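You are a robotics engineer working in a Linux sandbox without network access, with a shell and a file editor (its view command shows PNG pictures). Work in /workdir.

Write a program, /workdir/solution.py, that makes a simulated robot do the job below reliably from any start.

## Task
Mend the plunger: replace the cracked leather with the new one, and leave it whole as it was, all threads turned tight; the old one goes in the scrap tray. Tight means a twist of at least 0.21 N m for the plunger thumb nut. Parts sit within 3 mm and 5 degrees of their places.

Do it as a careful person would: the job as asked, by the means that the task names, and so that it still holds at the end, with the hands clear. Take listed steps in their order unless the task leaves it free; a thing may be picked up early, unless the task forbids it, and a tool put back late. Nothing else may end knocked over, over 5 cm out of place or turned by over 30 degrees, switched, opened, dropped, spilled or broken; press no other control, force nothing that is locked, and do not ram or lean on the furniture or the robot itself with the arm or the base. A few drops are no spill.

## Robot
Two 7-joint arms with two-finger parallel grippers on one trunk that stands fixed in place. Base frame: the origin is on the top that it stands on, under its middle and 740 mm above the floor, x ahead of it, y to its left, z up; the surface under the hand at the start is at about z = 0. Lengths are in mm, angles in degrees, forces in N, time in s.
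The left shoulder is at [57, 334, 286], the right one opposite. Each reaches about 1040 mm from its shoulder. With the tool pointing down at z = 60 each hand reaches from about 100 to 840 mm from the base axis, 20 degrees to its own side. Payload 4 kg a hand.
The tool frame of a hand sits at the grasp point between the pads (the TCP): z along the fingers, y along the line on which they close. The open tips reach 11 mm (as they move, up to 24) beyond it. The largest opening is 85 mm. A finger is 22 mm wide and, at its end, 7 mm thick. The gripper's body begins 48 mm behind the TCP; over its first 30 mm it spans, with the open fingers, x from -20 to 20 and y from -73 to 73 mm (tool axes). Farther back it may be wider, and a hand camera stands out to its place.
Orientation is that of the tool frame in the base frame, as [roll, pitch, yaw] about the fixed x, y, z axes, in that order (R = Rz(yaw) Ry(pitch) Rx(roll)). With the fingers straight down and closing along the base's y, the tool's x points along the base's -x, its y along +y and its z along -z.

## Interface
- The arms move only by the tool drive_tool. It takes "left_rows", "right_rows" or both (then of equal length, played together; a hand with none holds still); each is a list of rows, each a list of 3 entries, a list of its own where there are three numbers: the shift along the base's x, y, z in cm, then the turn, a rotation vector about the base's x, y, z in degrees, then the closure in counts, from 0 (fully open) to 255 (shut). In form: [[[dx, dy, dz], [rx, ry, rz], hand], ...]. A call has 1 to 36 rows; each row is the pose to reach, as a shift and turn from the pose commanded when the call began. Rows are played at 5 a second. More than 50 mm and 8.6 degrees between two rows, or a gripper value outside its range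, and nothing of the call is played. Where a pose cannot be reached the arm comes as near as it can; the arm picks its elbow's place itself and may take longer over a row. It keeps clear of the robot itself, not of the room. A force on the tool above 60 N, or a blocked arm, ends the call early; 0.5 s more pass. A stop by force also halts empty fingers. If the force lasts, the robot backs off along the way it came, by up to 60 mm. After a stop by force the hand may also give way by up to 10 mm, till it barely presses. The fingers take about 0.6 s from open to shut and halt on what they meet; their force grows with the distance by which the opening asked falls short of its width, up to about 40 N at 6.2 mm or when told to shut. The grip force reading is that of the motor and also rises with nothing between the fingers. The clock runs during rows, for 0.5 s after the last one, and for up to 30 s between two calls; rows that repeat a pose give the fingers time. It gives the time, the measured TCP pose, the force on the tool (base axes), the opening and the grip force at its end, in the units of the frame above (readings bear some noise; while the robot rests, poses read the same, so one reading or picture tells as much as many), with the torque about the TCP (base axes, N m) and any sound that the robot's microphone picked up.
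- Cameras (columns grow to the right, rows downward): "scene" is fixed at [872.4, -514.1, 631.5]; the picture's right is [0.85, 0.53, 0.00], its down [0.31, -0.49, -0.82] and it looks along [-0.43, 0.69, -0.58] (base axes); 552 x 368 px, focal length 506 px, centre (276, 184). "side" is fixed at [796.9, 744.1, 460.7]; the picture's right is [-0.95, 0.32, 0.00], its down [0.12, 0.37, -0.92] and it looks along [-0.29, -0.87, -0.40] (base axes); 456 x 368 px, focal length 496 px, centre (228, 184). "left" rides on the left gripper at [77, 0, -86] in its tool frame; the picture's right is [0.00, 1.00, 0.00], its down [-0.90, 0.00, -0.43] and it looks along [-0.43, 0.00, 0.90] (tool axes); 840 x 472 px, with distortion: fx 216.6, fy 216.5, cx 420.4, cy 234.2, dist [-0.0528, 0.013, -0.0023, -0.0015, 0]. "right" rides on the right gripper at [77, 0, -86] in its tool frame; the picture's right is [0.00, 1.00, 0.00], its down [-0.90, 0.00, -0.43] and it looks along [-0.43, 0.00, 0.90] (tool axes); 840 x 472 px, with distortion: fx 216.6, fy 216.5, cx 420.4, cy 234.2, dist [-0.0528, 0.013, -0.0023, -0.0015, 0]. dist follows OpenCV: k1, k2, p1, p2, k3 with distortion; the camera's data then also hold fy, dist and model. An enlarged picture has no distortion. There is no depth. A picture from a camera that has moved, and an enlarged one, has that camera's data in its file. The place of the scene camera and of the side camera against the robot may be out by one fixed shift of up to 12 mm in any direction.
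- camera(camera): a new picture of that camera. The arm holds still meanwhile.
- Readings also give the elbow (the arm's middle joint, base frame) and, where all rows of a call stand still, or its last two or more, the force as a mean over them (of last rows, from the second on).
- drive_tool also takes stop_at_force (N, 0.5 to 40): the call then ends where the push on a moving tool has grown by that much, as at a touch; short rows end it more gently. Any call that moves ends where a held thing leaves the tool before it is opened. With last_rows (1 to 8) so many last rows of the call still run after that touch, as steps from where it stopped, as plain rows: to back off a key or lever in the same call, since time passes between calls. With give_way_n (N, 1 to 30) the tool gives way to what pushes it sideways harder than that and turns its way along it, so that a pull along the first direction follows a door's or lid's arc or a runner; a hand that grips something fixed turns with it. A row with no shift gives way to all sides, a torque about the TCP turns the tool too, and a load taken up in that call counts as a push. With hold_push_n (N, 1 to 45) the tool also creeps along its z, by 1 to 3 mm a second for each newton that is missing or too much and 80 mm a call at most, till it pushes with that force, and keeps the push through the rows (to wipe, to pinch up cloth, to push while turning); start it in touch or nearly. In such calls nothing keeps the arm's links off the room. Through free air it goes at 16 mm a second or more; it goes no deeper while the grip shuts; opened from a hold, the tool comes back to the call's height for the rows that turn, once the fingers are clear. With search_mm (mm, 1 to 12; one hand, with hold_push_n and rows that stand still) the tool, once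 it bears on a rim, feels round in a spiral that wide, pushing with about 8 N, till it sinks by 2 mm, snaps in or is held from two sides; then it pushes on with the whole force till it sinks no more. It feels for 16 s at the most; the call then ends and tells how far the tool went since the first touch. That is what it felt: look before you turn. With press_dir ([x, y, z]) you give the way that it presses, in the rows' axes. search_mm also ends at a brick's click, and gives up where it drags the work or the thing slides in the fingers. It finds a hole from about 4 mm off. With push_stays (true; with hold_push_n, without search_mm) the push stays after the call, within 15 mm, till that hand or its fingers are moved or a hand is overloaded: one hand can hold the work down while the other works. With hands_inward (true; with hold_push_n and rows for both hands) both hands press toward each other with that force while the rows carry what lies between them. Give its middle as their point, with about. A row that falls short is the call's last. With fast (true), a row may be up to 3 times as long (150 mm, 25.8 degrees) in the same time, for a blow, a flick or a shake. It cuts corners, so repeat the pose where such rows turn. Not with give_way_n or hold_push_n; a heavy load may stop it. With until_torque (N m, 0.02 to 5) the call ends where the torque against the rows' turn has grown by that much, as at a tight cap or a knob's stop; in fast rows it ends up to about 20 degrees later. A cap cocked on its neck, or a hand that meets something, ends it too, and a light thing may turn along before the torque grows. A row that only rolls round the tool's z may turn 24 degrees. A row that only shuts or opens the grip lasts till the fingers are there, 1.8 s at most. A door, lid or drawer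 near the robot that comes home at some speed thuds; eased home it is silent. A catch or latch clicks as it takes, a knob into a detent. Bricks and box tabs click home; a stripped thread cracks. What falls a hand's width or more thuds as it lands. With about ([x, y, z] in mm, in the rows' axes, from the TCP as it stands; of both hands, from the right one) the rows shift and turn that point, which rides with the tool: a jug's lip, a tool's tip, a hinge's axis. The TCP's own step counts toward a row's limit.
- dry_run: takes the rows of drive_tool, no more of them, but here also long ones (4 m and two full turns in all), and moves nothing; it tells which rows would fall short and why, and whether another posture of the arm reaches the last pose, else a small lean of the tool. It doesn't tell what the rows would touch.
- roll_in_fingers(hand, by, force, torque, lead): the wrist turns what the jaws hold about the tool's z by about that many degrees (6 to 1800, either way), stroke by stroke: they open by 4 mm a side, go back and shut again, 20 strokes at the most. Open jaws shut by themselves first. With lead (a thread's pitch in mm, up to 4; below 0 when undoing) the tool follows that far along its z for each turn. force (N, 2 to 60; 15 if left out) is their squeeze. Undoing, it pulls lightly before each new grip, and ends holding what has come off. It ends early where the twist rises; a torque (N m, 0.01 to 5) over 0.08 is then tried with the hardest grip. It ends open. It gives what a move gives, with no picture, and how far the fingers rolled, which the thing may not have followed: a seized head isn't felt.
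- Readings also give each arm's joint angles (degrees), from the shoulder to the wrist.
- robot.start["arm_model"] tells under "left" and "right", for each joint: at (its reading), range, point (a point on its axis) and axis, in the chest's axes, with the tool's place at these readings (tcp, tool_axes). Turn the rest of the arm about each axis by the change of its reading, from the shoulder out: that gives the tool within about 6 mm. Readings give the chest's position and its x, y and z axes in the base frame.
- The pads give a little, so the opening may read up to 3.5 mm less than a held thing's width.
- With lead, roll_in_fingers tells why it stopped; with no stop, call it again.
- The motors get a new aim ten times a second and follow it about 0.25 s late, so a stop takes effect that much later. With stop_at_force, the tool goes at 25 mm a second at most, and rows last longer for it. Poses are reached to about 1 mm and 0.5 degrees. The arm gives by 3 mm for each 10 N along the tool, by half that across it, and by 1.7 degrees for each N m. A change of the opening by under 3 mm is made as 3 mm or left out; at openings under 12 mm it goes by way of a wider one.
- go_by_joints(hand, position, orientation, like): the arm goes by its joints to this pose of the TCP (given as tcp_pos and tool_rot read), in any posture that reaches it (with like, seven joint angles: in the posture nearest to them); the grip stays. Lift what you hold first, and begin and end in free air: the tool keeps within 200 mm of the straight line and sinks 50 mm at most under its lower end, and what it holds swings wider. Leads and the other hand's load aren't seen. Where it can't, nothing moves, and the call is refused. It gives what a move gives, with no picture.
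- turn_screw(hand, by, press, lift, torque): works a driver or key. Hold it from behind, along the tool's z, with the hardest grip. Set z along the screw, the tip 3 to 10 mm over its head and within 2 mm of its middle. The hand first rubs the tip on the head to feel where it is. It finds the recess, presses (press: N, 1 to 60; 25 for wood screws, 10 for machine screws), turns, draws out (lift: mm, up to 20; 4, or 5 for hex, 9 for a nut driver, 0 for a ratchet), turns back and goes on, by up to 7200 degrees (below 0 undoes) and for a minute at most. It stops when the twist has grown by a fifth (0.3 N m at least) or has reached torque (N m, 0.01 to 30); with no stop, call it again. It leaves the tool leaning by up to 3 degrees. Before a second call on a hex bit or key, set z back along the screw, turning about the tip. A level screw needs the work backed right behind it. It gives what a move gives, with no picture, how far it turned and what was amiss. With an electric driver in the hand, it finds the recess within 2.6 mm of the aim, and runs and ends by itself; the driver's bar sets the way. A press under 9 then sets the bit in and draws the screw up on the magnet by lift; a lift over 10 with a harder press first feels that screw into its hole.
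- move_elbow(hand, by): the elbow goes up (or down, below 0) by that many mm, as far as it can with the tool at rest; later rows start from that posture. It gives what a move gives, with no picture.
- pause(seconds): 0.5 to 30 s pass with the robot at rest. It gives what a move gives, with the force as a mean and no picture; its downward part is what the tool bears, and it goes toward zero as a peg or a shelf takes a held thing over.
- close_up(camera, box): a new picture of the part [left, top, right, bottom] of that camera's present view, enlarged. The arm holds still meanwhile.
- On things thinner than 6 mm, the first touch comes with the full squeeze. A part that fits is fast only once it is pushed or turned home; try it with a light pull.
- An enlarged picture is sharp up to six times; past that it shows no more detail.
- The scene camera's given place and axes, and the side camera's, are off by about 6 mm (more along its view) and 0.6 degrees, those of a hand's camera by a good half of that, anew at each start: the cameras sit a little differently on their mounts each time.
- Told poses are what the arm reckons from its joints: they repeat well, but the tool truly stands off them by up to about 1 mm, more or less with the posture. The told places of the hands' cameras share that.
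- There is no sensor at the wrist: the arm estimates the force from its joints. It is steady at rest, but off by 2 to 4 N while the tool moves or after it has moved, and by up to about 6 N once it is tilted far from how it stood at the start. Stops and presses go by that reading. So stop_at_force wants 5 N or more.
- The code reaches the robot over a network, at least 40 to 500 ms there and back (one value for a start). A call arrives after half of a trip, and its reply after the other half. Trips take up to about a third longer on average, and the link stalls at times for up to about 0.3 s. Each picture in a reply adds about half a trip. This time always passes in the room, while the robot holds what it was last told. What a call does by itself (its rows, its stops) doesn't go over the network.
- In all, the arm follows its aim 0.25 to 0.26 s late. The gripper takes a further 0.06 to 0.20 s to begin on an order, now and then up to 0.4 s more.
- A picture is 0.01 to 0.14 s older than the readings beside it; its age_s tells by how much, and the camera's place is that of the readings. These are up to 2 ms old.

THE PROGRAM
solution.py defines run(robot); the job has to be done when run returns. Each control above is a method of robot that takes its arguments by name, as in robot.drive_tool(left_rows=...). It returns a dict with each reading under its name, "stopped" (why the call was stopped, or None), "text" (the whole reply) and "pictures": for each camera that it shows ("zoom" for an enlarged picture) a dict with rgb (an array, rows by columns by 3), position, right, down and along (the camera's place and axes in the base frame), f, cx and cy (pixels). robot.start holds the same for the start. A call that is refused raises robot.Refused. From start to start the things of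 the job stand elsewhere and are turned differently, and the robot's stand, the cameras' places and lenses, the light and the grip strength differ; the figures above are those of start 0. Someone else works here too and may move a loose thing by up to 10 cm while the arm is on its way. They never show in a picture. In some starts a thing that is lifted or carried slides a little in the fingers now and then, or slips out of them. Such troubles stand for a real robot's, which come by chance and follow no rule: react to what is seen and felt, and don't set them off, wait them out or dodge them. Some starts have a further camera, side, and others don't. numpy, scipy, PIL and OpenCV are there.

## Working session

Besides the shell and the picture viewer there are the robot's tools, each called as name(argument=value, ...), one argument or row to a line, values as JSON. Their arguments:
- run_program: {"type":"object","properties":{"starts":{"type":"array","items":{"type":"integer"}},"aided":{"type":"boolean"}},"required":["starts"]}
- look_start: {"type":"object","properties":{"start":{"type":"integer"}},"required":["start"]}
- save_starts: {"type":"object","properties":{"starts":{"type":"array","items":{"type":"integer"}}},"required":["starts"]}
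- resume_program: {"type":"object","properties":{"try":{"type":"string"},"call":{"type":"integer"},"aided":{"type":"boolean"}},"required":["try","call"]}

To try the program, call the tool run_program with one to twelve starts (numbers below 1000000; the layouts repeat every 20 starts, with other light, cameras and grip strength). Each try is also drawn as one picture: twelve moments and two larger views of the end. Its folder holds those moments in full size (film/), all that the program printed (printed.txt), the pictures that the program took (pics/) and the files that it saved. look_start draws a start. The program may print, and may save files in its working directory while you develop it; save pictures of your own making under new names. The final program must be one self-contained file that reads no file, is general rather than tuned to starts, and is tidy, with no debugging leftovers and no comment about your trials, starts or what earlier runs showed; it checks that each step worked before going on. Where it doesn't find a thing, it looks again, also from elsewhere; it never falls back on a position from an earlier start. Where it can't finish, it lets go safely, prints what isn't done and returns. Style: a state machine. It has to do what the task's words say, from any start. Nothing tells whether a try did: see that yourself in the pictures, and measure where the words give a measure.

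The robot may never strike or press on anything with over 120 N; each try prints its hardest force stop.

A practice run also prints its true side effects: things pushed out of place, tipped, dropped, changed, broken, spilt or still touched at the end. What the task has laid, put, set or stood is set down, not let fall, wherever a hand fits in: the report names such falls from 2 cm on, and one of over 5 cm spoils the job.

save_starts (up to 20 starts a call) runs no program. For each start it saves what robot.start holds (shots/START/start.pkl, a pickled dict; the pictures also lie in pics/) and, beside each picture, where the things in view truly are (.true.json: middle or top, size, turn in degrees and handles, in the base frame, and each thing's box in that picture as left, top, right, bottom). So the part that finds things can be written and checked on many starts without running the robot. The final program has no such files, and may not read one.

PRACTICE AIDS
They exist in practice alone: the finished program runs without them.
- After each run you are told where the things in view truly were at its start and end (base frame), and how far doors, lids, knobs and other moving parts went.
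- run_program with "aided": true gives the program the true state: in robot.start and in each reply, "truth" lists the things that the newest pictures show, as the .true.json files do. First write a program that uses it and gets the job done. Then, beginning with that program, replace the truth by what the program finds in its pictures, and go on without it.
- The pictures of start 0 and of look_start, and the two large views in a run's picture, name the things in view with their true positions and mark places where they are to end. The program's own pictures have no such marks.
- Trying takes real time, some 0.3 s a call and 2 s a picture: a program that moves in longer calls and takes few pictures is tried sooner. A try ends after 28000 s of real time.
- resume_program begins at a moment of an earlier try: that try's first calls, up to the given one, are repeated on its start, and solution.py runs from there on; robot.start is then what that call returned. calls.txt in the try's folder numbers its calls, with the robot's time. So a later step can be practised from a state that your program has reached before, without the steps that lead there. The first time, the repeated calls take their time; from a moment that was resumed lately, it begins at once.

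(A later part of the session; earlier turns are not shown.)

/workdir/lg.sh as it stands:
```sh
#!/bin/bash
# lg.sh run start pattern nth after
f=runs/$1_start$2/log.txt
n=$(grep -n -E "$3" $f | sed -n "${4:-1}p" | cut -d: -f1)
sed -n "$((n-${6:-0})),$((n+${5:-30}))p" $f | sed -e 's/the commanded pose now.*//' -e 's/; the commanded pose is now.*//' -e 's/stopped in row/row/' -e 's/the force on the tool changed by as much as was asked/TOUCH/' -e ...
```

run_program(
  starts=[81,82,83,85,87,88,91,92,93,94,96,98],
  aided=true,
)

```text
start 81: the program ran to its end; ended at 1502 s after 606 calls; force stops 0; side effects: none; picture: runs/020_start81/film.png
truly, at the start (base frame, mm): plunger body middle [555.0, 44.0, 53.0], turned 75.0 degrees; new leather middle [469.0, -180.0, 14.0], turned -157.0 degrees; iron spreader middle [553.0, 38.0, 74.0], turned 75.0 degrees; plunger thumb nut middle [553.0, 38.0, 94.0], turned 75.0 degrees; cracked leather middle [553.0, 38.0, 66.0], turned 75.0 degrees; scrap top [498.0, 233.0, 13.0], turned 89.0 degrees; scrap tray middle [498.0, 233.0, 23.0], turned 89.0 degrees; plunger leaflet middle [208.0, 58.0, 133.0], turned 94.0 degrees; plunger work board middle [526.0, 68.0, 5.0], turned 89.0 degrees
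truly, at the end (base frame, mm): plunger body middle [554.0, 44.0, 53.0], turned 76.0 degrees; new leather middle [553.0, 38.0, 67.0], turned -97.0 degrees; iron spreader middle [553.0, 38.0, 75.0], turned 56.0 degrees; plunger thumb nut middle [453.0, 48.0, 24.0], turned -9.0 degrees; cracked leather middle [497.0, 235.0, 22.0], turned 55.0 degrees; scrap top [498.0, 233.0, 13.0], turned 89.0 degrees; plunger leaflet middle [193.0, 59.0, 133.0], turned 97.0 degrees; plunger work board middle [526.0, 68.0, 5.0], turned 89.0 degrees; scrap tray middle [498.0, 233.0, 23.0], turned 89.0 degrees
Setback in "screw_down": the nut is not between the fingers
Setback in "fetch": the thumb nut cannot be made out
Setback in "fetch": the thumb nut cannot be made out
Setback in "fetch": the thumb nut cannot be made out
Setback in "fetch": the thumb nut cannot be made out
Setback in "fetch": the thumb nut cannot be made out
TIME UP

start 82: the program ran to its end; ended at 564 s after 254 calls; force stops 0; side effects: none; picture: runs/020_start82/film.png
truly, at the start (base frame, mm): plunger body middle [449.0, -17.0, 53.0], turned 78.0 degrees; new leather middle [512.0, -166.0, 18.0], turned 29.0 degrees; iron spreader middle [447.0, -23.0, 74.0], turned 78.0 degrees; plunger thumb nut middle [447.0, -23.0, 94.0], turned 78.0 degrees; cracked leather middle [447.0, -23.0, 66.0], turned 78.0 degrees; scrap top [438.0, 176.0, 13.0], turned 92.0 degrees; scrap tray middle [438.0, 176.0, 23.0], turned 92.0 degrees; plunger leaflet middle [205.0, 34.0, 133.0], turned 93.0 degrees; plunger work board middle [474.0, 12.0, 5.0], turned 92.0 degrees
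truly, at the end (base frame, mm): plunger body middle [449.0, -17.0, 53.0], turned 78.0 degrees; new leather middle [448.0, -23.0, 67.0], turned 5.0 degrees; iron spreader middle [424.0, 98.0, 22.0], turned -100.0 degrees; plunger thumb nut middle [561.0, -25.0, 16.0], turned 5.0 degrees; cracked leather middle [440.0, 178.0, 22.0], turned 87.0 degrees; scrap top [438.0, 176.0, 13.0], turned 92.0 degrees; scrap tray middle [438.0, 176.0, 23.0], turned 92.0 degrees; plunger work board middle [475.0, 13.0, 5.0], turned 92.0 degrees; plunger leaflet middle [205.0, 34.0, 133.0], turned 93.0 degrees
Setback in "park": dropped on purpose
Setback in "fit": the new leather does not lie flat on the flange
Setback in "fit": the new leather does not lie flat on the flange
Setback in "fit": dropped on purpose
Setback in "fetch": the right hand fell short of its aim
Setback in "recover": the right hand fell short of its aim
Setback in "recover": the right hand fell short of its aim
Setback in "recover": the right hand fell short of its aim
Setback in "recover": the right hand fell short of its aim
Setback in "recover": the right hand fell short of its aim
Setback in "recover": the right hand fell short of its aim
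Setback in "recover": the right hand fell short of its aim
Setback in "recover": the right hand fell short of its aim
Setback in "recover": the right hand fell short of its aim
Setback in "recover": the right hand fell short of its aim
Setback in "recover": the right hand fell short of its aim
Setback in "recover": the right hand fell short of its aim
Setback in "recover": the right hand fell short of its aim
While letting go: the right hand fell short of its aim
While letting go: the right hand fell short of its aim
Not done: the spreader is not fitted; the thumb nut is not fitted; the nut is not tight.

start 83: the program ran to its end; ended at 801 s after 286 calls; force stops 0; side effects: none; picture: runs/020_start83/film.png
truly, at the start (base frame, mm): plunger body middle [563.0, -36.0, 53.0], turned 90.0 degrees; new leather middle [519.0, -153.0, 18.0], turned -115.0 degrees; iron spreader middle [563.0, -42.0, 74.0], turned 90.0 degrees; plunger thumb nut middle [563.0, -42.0, 94.0], turned 90.0 degrees; cracked leather middle [563.0, -42.0, 66.0], turned 90.0 degrees; scrap top [491.0, 167.0, 13.0], turned 88.0 degrees; scrap tray middle [491.0, 167.0, 23.0], turned 88.0 degrees; plunger leaflet middle [265.0, 1.0, 133.0], turned 91.0 degrees; plunger work board middle [517.0, 1.0, 5.0], turned 88.0 degrees
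truly, at the end (base frame, mm): plunger body middle [562.0, -35.0, 53.0], turned 90.0 degrees; new leather middle [561.0, -42.0, 66.0], turned -128.0 degrees; iron spreader middle [561.0, -42.0, 74.0], turned 49.0 degrees; plunger thumb nut middle [562.0, -42.0, 94.0], turned 101.0 degrees; cracked leather middle [490.0, 166.0, 22.0], turned 97.0 degrees; scrap top [491.0, 167.0, 13.0], turned 88.0 degrees; scrap tray middle [491.0, 167.0, 23.0], turned 88.0 degrees
Setback in "park": dropped on purpose
Setback in "park": dropped on purpose
Setback in "fit": the thumb nut sits askew in the fingers
The plunger is mended: new leather in, nut tight, cracked leather in the scrap tray.

start 85: the program ran to its end; ended at 954 s after 506 calls; force stops 0; side effects: none; picture: runs/020_start85/film.png
truly, at the start (base frame, mm): plunger body middle [508.0, -14.0, 53.0], turned 124.0 degrees; new leather middle [534.0, -212.0, 18.0], turned -18.0 degrees; iron spreader middle [511.0, -19.0, 74.0], turned 124.0 degrees; plunger thumb nut middle [511.0, -19.0, 94.0], turned 124.0 degrees; cracked leather middle [511.0, -19.0, 66.0], turned 124.0 degrees; scrap top [487.0, 160.0, 13.0], turned 90.0 degrees; scrap tray middle [487.0, 160.0, 23.0], turned 90.0 degrees; plunger leaflet middle [236.0, 10.0, 133.0], turned 103.0 degrees; plunger work board middle [518.0, -4.0, 5.0], turned 90.0 degrees
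truly, at the end (base frame, mm): plunger body middle [509.0, -13.0, 53.0], turned 124.0 degrees; new leather middle [513.0, -19.0, 67.0], turned -15.0 degrees; iron spreader middle [599.0, 54.0, 22.0], turned -127.0 degrees; plunger thumb nut middle [456.0, -131.0, 16.0], turned 163.0 degrees; cracked leather middle [488.0, 162.0, 22.0], turned 143.0 degrees; scrap top [488.0, 161.0, 13.0], turned 90.0 degrees; scrap tray middle [488.0, 161.0, 23.0], turned 90.0 degrees
Setback in "park": dropped on purpose
Setback in "fit": the right hand fell short of its aim
Setback in "fit": the right hand fell short of its aim
Setback in "recover": the right hand fell short of its aim
Setback in "fit": the new leather does not lie flat on the flange
Setback in "fit": the right hand fell short of its aim
Setback in "recover": the right hand fell short of its aim
Setback in "fit": the right hand fell short of its aim
Setback in "recover": the right hand fell short of its aim
Setback in "fit": the right hand fell short of its aim
Setback in "recover": the right hand fell short of its aim
Setback in "fit": dropped on purpose
Setback in "fit": the spreader stopped 37 mm above its seat
Setback in "fit": the spreader stopped 37 mm above its seat
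Setback in "fit": the spreader stopped 36 mm above its seat
Setback in "fit": the spreader stopped 37 mm above its seat
Setback in "fit": the spreader stopped 36 mm above its seat
Setback in "fit": the spreader stopped 36 mm above its seat
Setback in "fit": the spreader stopped 36 mm above its seat
Not done: the spreader is not fitted; the thumb nut is not fitted; the nut is not tight.

start 87: the program ran to its end; ended at 948 s after 370 calls; force stops 0; side effects: none; picture: runs/020_start87/film.png
truly, at the start (base frame, mm): plunger body middle [507.0, 46.0, 53.0], turned 99.0 degrees; new leather middle [469.0, -127.0, 18.0], turned -76.0 degrees; iron spreader middle [508.0, 39.0, 74.0], turned 99.0 degrees; plunger thumb nut middle [508.0, 39.0, 94.0], turned 99.0 degrees; cracked leather middle [508.0, 39.0, 66.0], turned 99.0 degrees; scrap top [482.0, 222.0, 13.0], turned 91.0 degrees; scrap tray middle [482.0, 222.0, 23.0], turned 91.0 degrees; plunger leaflet middle [211.0, 29.0, 133.0], turned 104.0 degrees; plunger work board middle [514.0, 57.0, 5.0], turned 91.0 degrees
truly, at the end (base frame, mm): plunger body middle [507.0, 46.0, 53.0], turned 99.0 degrees; new leather middle [509.0, 39.0, 67.0], turned -77.0 degrees; iron spreader middle [509.0, 39.0, 75.0], turned 92.0 degrees; plunger thumb nut middle [589.0, -80.0, 25.0], turned -87.0 degrees; cracked leather middle [483.0, 221.0, 22.0], turned 89.0 degrees; scrap top [482.0, 222.0, 13.0], turned 91.0 degrees; scrap tray middle [482.0, 222.0, 23.0], turned 91.0 degrees
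Setback in "screw_down": the nut is not between the fingers
Setback in "fetch": the left hand fell short of its aim
Setback in "recover": the left hand fell short of its aim
Setback in "fetch": stopped in row 12 (left hand): the arm was blocked; the commanded pose is now the measured one
Setback in "fetch": the left hand fell short of its aim
Setback in "recover": the left hand fell short of its aim
Setback in "fetch": the left hand fell short of its aim
Setback in "recover": the left hand fell short of its aim
Setback in "fetch": the left hand fell short of its aim
Setback in "recover": the left hand fell short of its aim
Setback in "fetch": the left hand fell short of its aim
Setback in "recover": the left hand fell short of its aim
Not done: the thumb nut is not fitted; the nut is not tight.

start 88: the program ran to its end; ended at 862 s after 279 calls; force stops 0; side effects: none; picture: runs/020_start88/film.png
truly, at the start (base frame, mm): plunger body middle [468.0, -38.0, 53.0], turned 97.0 degrees; new leather middle [466.0, -192.0, 18.0], turned 67.0 degrees; iron spreader middle [469.0, -44.0, 74.0], turned 97.0 degrees; plunger thumb nut middle [469.0, -44.0, 94.0], turned 97.0 degrees; cracked leather middle [469.0, -44.0, 66.0], turned 97.0 degrees; scrap top [493.0, 154.0, 13.0], turned 88.0 degrees; scrap tray middle [493.0, 154.0, 23.0], turned 88.0 degrees; plunger work board middle [516.0, -12.0, 5.0], turned 88.0 degrees; plunger leaflet middle [190.0, 18.0, 133.0], turned 81.0 degrees
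truly, at the end (base frame, mm): plunger body middle [469.0, -38.0, 53.0], turned 97.0 degrees; new leather middle [471.0, -44.0, 66.0], turned 35.0 degrees; iron spreader middle [471.0, -44.0, 74.0], turned -64.0 degrees; plunger thumb nut middle [470.0, -45.0, 94.0], turned 121.0 degrees; cracked leather middle [494.0, 153.0, 22.0], turned 106.0 degrees; scrap top [493.0, 154.0, 13.0], turned 88.0 degrees; scrap tray middle [493.0, 154.0, 23.0], turned 88.0 degrees
Setback in "park": dropped on purpose
Setback in "park": dropped on purpose
The plunger is mended: new leather in, nut tight, cracked leather in the scrap tray.

start 91: the program ran to its end; ended at 1140 s after 526 calls; force stops 0; side effects: none; picture: runs/020_start91/film.png
truly, at the start (base frame, mm): plunger body middle [554.0, 73.0, 53.0], turned 119.0 degrees; new leather middle [477.0, -145.0, 18.0], turned 167.0 degrees; iron spreader middle [557.0, 67.0, 74.0], turned 119.0 degrees; plunger thumb nut middle [557.0, 67.0, 94.0], turned 119.0 degrees; cracked leather middle [557.0, 67.0, 66.0], turned 119.0 degrees; scrap top [487.0, 216.0, 13.0], turned 94.0 degrees; plunger leaflet middle [270.0, -42.0, 133.0], turned 93.0 degrees; scrap tray middle [487.0, 216.0, 23.0], turned 94.0 degrees; plunger work board middle [528.0, 54.0, 5.0], turned 94.0 degrees
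truly, at the end (base frame, mm): plunger body middle [554.0, 73.0, 53.0], turned 119.0 degrees; new leather middle [557.0, 68.0, 67.0], turned -172.0 degrees; iron spreader middle [485.0, -47.0, 22.0], turned 72.0 degrees; plunger thumb nut middle [451.0, 29.0, 16.0], turned 180.0 degrees; cracked leather middle [487.0, 218.0, 22.0], turned 109.0 degrees; scrap top [487.0, 216.0, 13.0], turned 94.0 degrees; scrap tray middle [487.0, 216.0, 23.0], turned 94.0 degrees
Setback in "fit": the spreader stopped 36 mm above its seat
Setback in "fit": the spreader stopped 36 mm above its seat
Setback in "fit": the spreader stopped 35 mm above its seat
Setback in "fit": the spreader stopped 36 mm above its seat
Setback in "fit": the spreader stopped 36 mm above its seat
Setback in "fit": the spreader stopped 36 mm above its seat
Setback in "fit": the spreader stopped 36 mm above its seat
Setback in "fit": the spreader stopped 36 mm above its seat
Setback in "fit": the spreader stopped 36 mm above its seat
Setback in "fit": the spreader stopped 36 mm above its seat
Setback in "fit": the spreader stopped 36 mm above its seat
Setback in "fit": the spreader stopped 37 mm above its seat
Setback in "fit": the spreader stopped 36 mm above its seat
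Setback in "fit": the spreader stopped 36 mm above its seat
Not done: the spreader is not fitted; the thumb nut is not fitted; the nut is not tight.

start 92: the program ran to its end; ended at 1503 s after 605 calls; force stops 0; side effects: pl nut on the floor; picture: runs/020_start92/film.png
truly, at the start (base frame, mm): plunger body middle [559.0, -99.0, 53.0], turned 87.0 degrees; new leather middle [386.0, -193.0, 18.0], turned 85.0 degrees; iron spreader middle [559.0, -105.0, 74.0], turned 87.0 degrees; plunger thumb nut middle [559.0, -105.0, 94.0], turned 87.0 degrees; cracked leather middle [559.0, -105.0, 66.0], turned 87.0 degrees; scrap top [411.0, -8.0, 13.0], turned -12.0 degrees; plunger work board middle [522.0, 5.0, 5.0], turned 81.0 degrees; scrap tray middle [411.0, -8.0, 23.0], turned -12.0 degrees; plunger leaflet middle [196.0, 22.0, 133.0], turned 88.0 degrees
truly, at the end (base frame, mm): plunger body middle [560.0, -99.0, 53.0], turned 87.0 degrees; new leather middle [560.0, -104.0, 67.0], turned 86.0 degrees; iron spreader middle [560.0, -105.0, 75.0], turned 142.0 degrees; plunger thumb nut middle [1562.0, -716.0, -733.0], turned -43.0 degrees; cracked leather middle [413.0, -7.0, 22.0], turned 92.0 degrees; scrap top [412.0, -8.0, 13.0], turned -12.0 degrees; plunger leaflet middle [166.0, 17.0, 133.0], turned 81.0 degrees; scrap tray middle [412.0, -8.0, 23.0], turned -12.0 degrees
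Setback in "park": stopped in row 4 (right hand): the held thing left the tool; the commanded pose is now the measured one
Setback in "fit": the spreader stopped 36 mm above its seat
Setback in "fit": the spreader stopped 36 mm above its seat
Setback in "fit": stopped in row 6 (right hand): the held thing left the tool; the commanded pose is now the measured one
Setback in "screw_down": the nut is not between the fingers
Setback in "fetch": the thumb nut cannot be made out
Setback in "fetch": the thumb nut cannot be made out
Setback in "fetch": the thumb nut cannot be made out
Setback in "fetch": the thumb nut cannot be made out
Setback in "fetch": the thumb nut cannot be made out
TIME UP

start 93: the program ran to its end; ended at 1277 s after 452 calls; force stops 0; side effects: none; picture: runs/020_start93/film.png
truly, at the start (base frame, mm): plunger body middle [585.0, 100.0, 53.0], turned 88.0 degrees; new leather middle [472.0, -134.0, 18.0], turned -105.0 degrees; iron spreader middle [585.0, 93.0, 74.0], turned 88.0 degrees; plunger thumb nut middle [585.0, 93.0, 94.0], turned 88.0 degrees; cracked leather middle [585.0, 93.0, 66.0], turned 88.0 degrees; scrap top [455.0, 82.0, 13.0], turned -114.0 degrees; plunger leaflet middle [241.0, 19.0, 133.0], turned 93.0 degrees; scrap tray middle [455.0, 82.0, 23.0], turned -114.0 degrees; plunger work board middle [528.0, 75.0, 5.0], turned 88.0 degrees
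truly, at the end (base frame, mm): plunger body middle [585.0, 99.0, 53.0], turned 88.0 degrees; new leather middle [612.0, 232.0, 18.0], turned -55.0 degrees; iron spreader middle [552.0, 240.0, 24.0], turned -119.0 degrees; plunger thumb nut middle [524.0, 225.0, 16.0], turned 156.0 degrees; cracked leather middle [454.0, 82.0, 22.0], turned 35.0 degrees; scrap top [455.0, 82.0, 13.0], turned -114.0 degrees
Setback in "park": dropped on purpose
Setback in "fetch": the spreader cannot be made out
Setback in "fetch": the spreader cannot be made out
Setback in "fetch": the left hand fell short of its aim
Setback in "recover": the left hand fell short of its aim
Setback in "recover": the left hand fell short of its aim
Setback in "fit": the new leather does not lie flat on the flange
Setback in "fit": the new leather does not lie flat on the flange
Setback in "fit": the left hand fell short of its aim
Setback in "fit": the left hand fell short of its aim
Setback in "recover": the left hand fell short of its aim
Setback in "fit": the left hand fell short of its aim
Setback in "recover": the left hand fell short of its aim
Setback in "fit": the left hand fell short of its aim
Setback in "recover": the left hand fell short of its aim
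Setback in "fit": the left hand fell short of its aim
Setback in "recover": the left hand fell short of its aim
Setback in "fit": the left hand fell short of its aim
While letting go: the left hand fell short of its aim
Not done: the new leather is not fitted; the spreader is not fitted; the thumb nut is not fitted; the nut is not tight.

start 94: the program ran to its end; ended at 718 s after 300 calls; force stops 7, the hardest at 93 N; side effects: none; picture: runs/020_start94/film.png
truly, at the start (base frame, mm): plunger body middle [622.0, -166.0, 53.0], turned 26.0 degrees; new leather middle [457.0, -87.0, 18.0], turned -127.0 degrees; iron spreader middle [616.0, -169.0, 74.0], turned 26.0 degrees; plunger thumb nut middle [616.0, -169.0, 94.0], turned 26.0 degrees; cracked leather middle [616.0, -169.0, 66.0], turned 26.0 degrees; scrap top [805.0, -138.0, 13.0], turned -1.0 degrees; plunger leaflet middle [693.0, 149.0, 133.0], turned 15.0 degrees; plunger work board middle [640.0, -166.0, 5.0], turned -1.0 degrees
truly, at the end (base frame, mm): plunger body middle [624.0, -174.0, 53.0], turned 27.0 degrees; new leather middle [524.0, -94.0, 18.0], turned -143.0 degrees; iron spreader middle [651.0, -251.0, 24.0], turned -56.0 degrees; plunger thumb nut middle [688.0, -266.0, 16.0], turned 98.0 degrees; cracked leather middle [808.0, -148.0, 22.0], turned 52.0 degrees; scrap top [807.0, -145.0, 13.0], turned -1.0 degrees
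Setback in "pull_spreader": stopped in row 16 (left hand): the force on the tool passed its limit at 89 N (the readings are from after the stop); the commanded pose is now the measured one
Setback in "pull_spreader": stopped in row 16 (left hand): the force on the tool passed its limit at 88 N (the readings are from after the stop); the commanded pose is now the measured one
Setback in "pull_spreader": stopped in row 17 (left hand): the force on the tool passed its limit at 81 N (the readings are from after the stop); the commanded pose is now the measured one
Setback in "pull_spreader": stopped in row 16 (left hand): the force on the tool passed its limit at 78 N (the readings are from after the stop); the commanded pose is now the measured one
Setback in "pull_spreader": stopped in row 16 (left hand): the force on the tool passed its limit at 93 N (the readings are from after the stop); the commanded pose is now the measured one
Setback in "pull_spreader": stopped in row 17 (left hand): the force on the tool passed its limit at 87 N (the readings are from after the stop); the commanded pose is now the measured one
Setback in "pull_spreader": stopped in row 17 (left hand): the force on the tool passed its limit at 89 N (the readings are from after the stop); the commanded pose is now the measured one
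Setback in "recover": the left hand fell short of its aim
Setback in "park": dropped on purpose
Setback in "park": dropped on purpose
Setback in "fetch": the fingers met something on their way to the spreader
Setback in "fit": the right hand fell short of its aim
Setback in "recover": the right hand fell short of its aim
Setback in "fit": the right hand fell short of its aim
Setback in "recover": the right hand fell short of its aim
Setback in "fit": the right hand fell short of its aim
While letting go: the right hand fell short of its aim
Not done: the new leather is not fitted; the spreader is not fitted; the thumb nut is not fitted; the nut is not tight.

start 96: the program ran to its end; ended at 959 s after 346 calls; force stops 0; side effects: none; picture: runs/020_start96/film.png
truly, at the start (base frame, mm): plunger body middle [694.0, -160.0, 53.0], turned -11.0 degrees; new leather middle [521.0, -194.0, 18.0], turned -152.0 degrees; iron spreader middle [688.0, -159.0, 74.0], turned -11.0 degrees; plunger thumb nut middle [688.0, -159.0, 94.0], turned -11.0 degrees; cracked leather middle [688.0, -159.0, 66.0], turned -11.0 degrees; scrap top [832.0, -115.0, 13.0], turned 5.0 degrees; plunger work board middle [670.0, -161.0, 5.0], turned 5.0 degrees; plunger leaflet middle [721.0, 151.0, 133.0], turned 0.0 degrees
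truly, at the end (base frame, mm): plunger body middle [694.0, -159.0, 53.0], turned -11.0 degrees; new leather middle [688.0, -157.0, 66.0], turned -149.0 degrees; iron spreader middle [688.0, -158.0, 74.0], turned 72.0 degrees; plunger thumb nut middle [688.0, -157.0, 94.0], turned -64.0 degrees; cracked leather middle [846.0, -112.0, 22.0], turned 13.0 degrees; scrap top [848.0, -114.0, 13.0], turned -1.0 degrees
Setback in "park": dropped on purpose
Setback in "park": dropped on purpose
Setback in "fetch": the fingers met something on their way to the spreader
Setback in "fit": the right hand fell short of its aim
Setback in "recover": the right hand fell short of its aim
Setback in "fit": the right hand fell short of its aim
Setback in "recover": the right hand fell short of its aim
Setback in "fit": the right hand fell short of its aim
Setback in "recover": the right hand fell short of its aim
Setback in "fit": the spreader stopped 37 mm above its seat
The plunger is mended: new leather in, nut tight, cracked leather in the scrap tray.

start 98: the program ran to its end; ended at 1509 s after 637 calls; force stops 0; side effects: none; picture: runs/020_start98/film.png
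truly, at the start (base frame, mm): plunger body middle [605.0, 116.0, 53.0], turned 83.0 degrees; new leather middle [496.0, -154.0, 14.0], turned 18.0 degrees; iron spreader middle [604.0, 109.0, 74.0], turned 83.0 degrees; plunger thumb nut middle [604.0, 109.0, 94.0], turned 83.0 degrees; cracked leather middle [604.0, 109.0, 66.0], turned 83.0 degrees; scrap top [485.0, 67.0, 13.0], turned 83.0 degrees; plunger leaflet middle [246.0, -30.0, 133.0], turned 93.0 degrees; scrap tray middle [485.0, 67.0, 23.0], turned 83.0 degrees; plunger work board middle [548.0, 88.0, 5.0], turned 83.0 degrees
truly, at the end (base frame, mm): plunger body middle [605.0, 116.0, 53.0], turned 83.0 degrees; new leather middle [605.0, 109.0, 67.0], turned 84.0 degrees; iron spreader middle [604.0, 110.0, 75.0], turned 93.0 degrees; plunger thumb nut middle [539.0, 128.0, 25.0], turned 35.0 degrees; cracked leather middle [483.0, 67.0, 22.0], turned 55.0 degrees; scrap top [485.0, 67.0, 13.0], turned 83.0 degrees; plunger work board middle [548.0, 88.0, 5.0], turned 83.0 degrees; scrap tray middle [485.0, 67.0, 23.0], turned 83.0 degrees; plunger leaflet middle [193.0, -40.0, 133.0], turned 84.0 degrees
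Setback in "park": dropped on purpose
Setback in "park": dropped on purpose
Setback in "fit": the left hand fell short of its aim
Setback in "recover": the left hand fell short of its aim
Setback in "fit": the left hand fell short of its aim
Setback in "recover": the left hand fell short of its aim
Setback in "fit": the new leather stopped 6 mm above its seat
Setback in "fit": the left hand fell short of its aim
Setback in "recover": the left hand fell short of its aim
Setback in "fit": the spreader stopped 37 mm above its seat
Setback in "fit": the spreader stopped 37 mm above its seat
Setback in "fit": stopped in row 4 (left hand): the held thing left the tool; the commanded pose is now the measured one
Setback in "fetch": the thumb nut cannot be made out
Setback in "fetch": the thumb nut cannot be made out
Setback in "fetch": the thumb nut cannot be made out
Setback in "fetch": the thumb nut cannot be made out
Setback in "fetch": the thumb nut cannot be made out
TIME UP
```

```bash
cd /workdir && W=210 ./lg.sh 020 91 "STATE fetch .*'new leather'" 1 34 | sed -e 's/ Tz [-0-9.]*//' -e 's/ j \[.*\]  *$//'; grep "stack \[" runs/020_start91/log.txt | cut -c1-200 | head -8
```

```text
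 498.7 STATE fetch call 146 ['new leather'] None
 501.9     #147 driv l [485.3,-47.9,134] [-180,0,-40] F [-1.7,1.9,-1.6] o 47.2 g 0.0
 503.3     #148 driv l [485.7,-47.3,101.3] [-180,0,-40] F [-1.6,0.8,-0.8] o 47.2 g 0.1
 503.3   v149 find spreader [483.9,-46.2,8.6] axis [0,-0,1] e0.91 c1.00 err [-1.1,0.7,-0.4] 0
 503.3   v149 loose spreader [484,-46.3,8.8] tilt 0 e0.91 c1.00 err [-1,0.7,-0.2] 0
 506.1     #150 driv l [484.2,-46.2,101.6] [-180,-0,-40] F [-2.3,0.3,0.4] o 47.2 g 0.0
 506.1   v151 find spreader [484,-46.5,8.6] axis [0,-0,1] e0.90 c1.00 err [-1,0.4,-0.4] 0
 506.1   v151 loose spreader [484.1,-46.6,8.7] tilt 0 e0.90 c1.00 err [-0.9,0.4,-0.3] 0
 509.1     #152 driv l [484.4,-46.2,76.6] [-180,-0,-40] F [-1,1.6,-1.4] o 47.2 g 0.0
 511.9     #153 driv l [484.1,-46.3,46.3] [-180,-0,-40] F [-1.6,0.5,0.1] o 47.2 g 0.0
 513.9     #154 driv l [484.1,-46.4,46.6] [-180,-0,-40] F [-1.8,0.5,0] o 23.4 g 32.7
 513.9   v155 hold spreader standing [1.8,0.8,38] lean 0.0 moved [1.8,0.8,-0.2] e0.69 err [0.8,0.9,0.4] 0
 516.4     #156 driv l [484,-46.7,62.5] [-180,-0,-40] F [-2.3,-1.1,-3.2] o 23.4 g 33.2
 516.4   v157 hold spreader lifted [1.8,0.8,38] lean 0.0 moved [-0,0,0] e0.77 err [0.9,1.1,-0.5] 0
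 516.4 STATE fit call 157 ['new leather'] spreader
 519.6     #158 driv l [483.6,-47.1,149] [-180,-0,-40] F [-1.1,0,-1.9] o 23.4 g 33.1
 522.0     #159 driv l [511.6,96.2,149.2] [180,0,-30] F [-1.1,-0.3,-0.4] o 23.4 g 32.7
 522.0   v160 hold spreader lifted [1.8,0.8,38] lean 0.0 moved [-0,0,-0] e0.77 err [0.8,0.1,-0.2] 0
 522.0   see True [555.7,69.5,58] ['1:0.75/1.00']
 525.7     #162 driv l [554.9,70.5,140.6] [-180,0,-30] F [-1.7,1,-2.9] o 23.4 g 32.9
 527.1     #163 driv l [554.9,70.7,140.9] [-180,0,-30] F [-1.7,1,-2.9] o 23.4 g 32.9
 528.6     #164 driv l [554.9,70.7,140.9] [-180,0,-30] F [-1.7,1,-2.9] o 23.4 g 33.1
 528.6   v165 hold spreader lifted [1.7,0.8,38.1] lean 0.0 moved [-0.1,0,0.1] e0.76 err [1.2,0.1,0.3] 0
 531.3     #166 driv l [554.4,71.1,135.5] [-180,0,-30] F [-2.2,1.1,1.7] o 23.4 g 32.4 j [23,42,-7,76,5,61,-1] row 5 (left hand): TOUCH; 
 533.2     #167 driv l [554.4,71.4,135.3] [-180,-0,-30] F [-1.6,1,1.2] o 23.4 g 33.0 j [23,42,-7,76,5,60,-1] row 5 (left hand): TOUCH; 
 533.2   SETBACK fit the spreader stopped 36 mm above its seat {'new leather': ([556,68,67],0),'iron spreader': ([555,71,111],0),'plunger thumb nut': ([451,29,16],0),'cracked leather': ([487,218,22],0),'scrap t
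 533.2 STATE park call 167 ['new leather'] spreader
 534.7     #168 driv l [554.5,71.6,149.1] [-180,-0,-30] F [-0.3,1.6,-1.5] o 23.4 g 32.9
 537.1     #169 driv l [484.4,-46.3,148.7] [180,0,-40] F [-1,-0.6,0.8] o 23.4 g 32.9
 539.0     #170 driv l [484.9,-45.9,82.2] [180,0,-40] F [-2.3,1.1,-3.2] o 23.4 g 32.7
 539.0   v171 hold spreader lifted [1.7,0.8,37.9] lean 0.0 moved [-0.1,0,-0.1] e0.79 err [0.2,0.8,0.7] 0
 542.1     #172 driv l [485.5,-46.6,54.6] [-180,0,-40] F [-1.7,-0.8,-1.3] o 23.4 g 32.2
 544.6     #173 driv l [485.3,-46.2,46.5] [-180,0,-40] F [-2.5,0.5,-2.5] o 23.4 g 33.2 j [37,50,-8,78,8,51,-7] row 8 (left hand): TOUCH; 
 546.4     #174 driv l [485.3,-46.3,46.4] [-180,0,-40] F [-2.3,0.2,-2.5] o 38.1 g 0.1
 548.2     #175 driv l [485.6,-46.6,81.3] [-180,-0,-40] F [-2,0.3,-1.2] o 38.1 g 0.0
  59.3   stack ['cracked leather', 'spreader', 'thumb nut'] [555.8, 68.2, 58.0] ['3:0.73/1.00', '3:0.68/0.99', '3:0.66/0.99', '3:0.63/0.99', '3:0.60/0.99', '3:0.59/0.92'] shift [-2.2, -2.3, 0.4]
 346.1   stack ['cracked leather', 'spreader'] [555.9, 68.3, 58.0] ['2:0.81/0.99', '1:0.58/0.56', '0:0.40/0.40'] shift [-2.2, -2.3, 0.4]
 414.9   stack ['cracked leather'] [555.4, 68.5, 58.0] ['1:0.78/0.97', '0:0.21/0.59'] shift [-2.2, -2.3, 0.4]
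 498.7   stack ['new leather'] [555.8, 69.0, 58.0] ['1:0.79/1.00', '0:0.57/0.96'] shift [-2.2, -2.3, 0.4]
```

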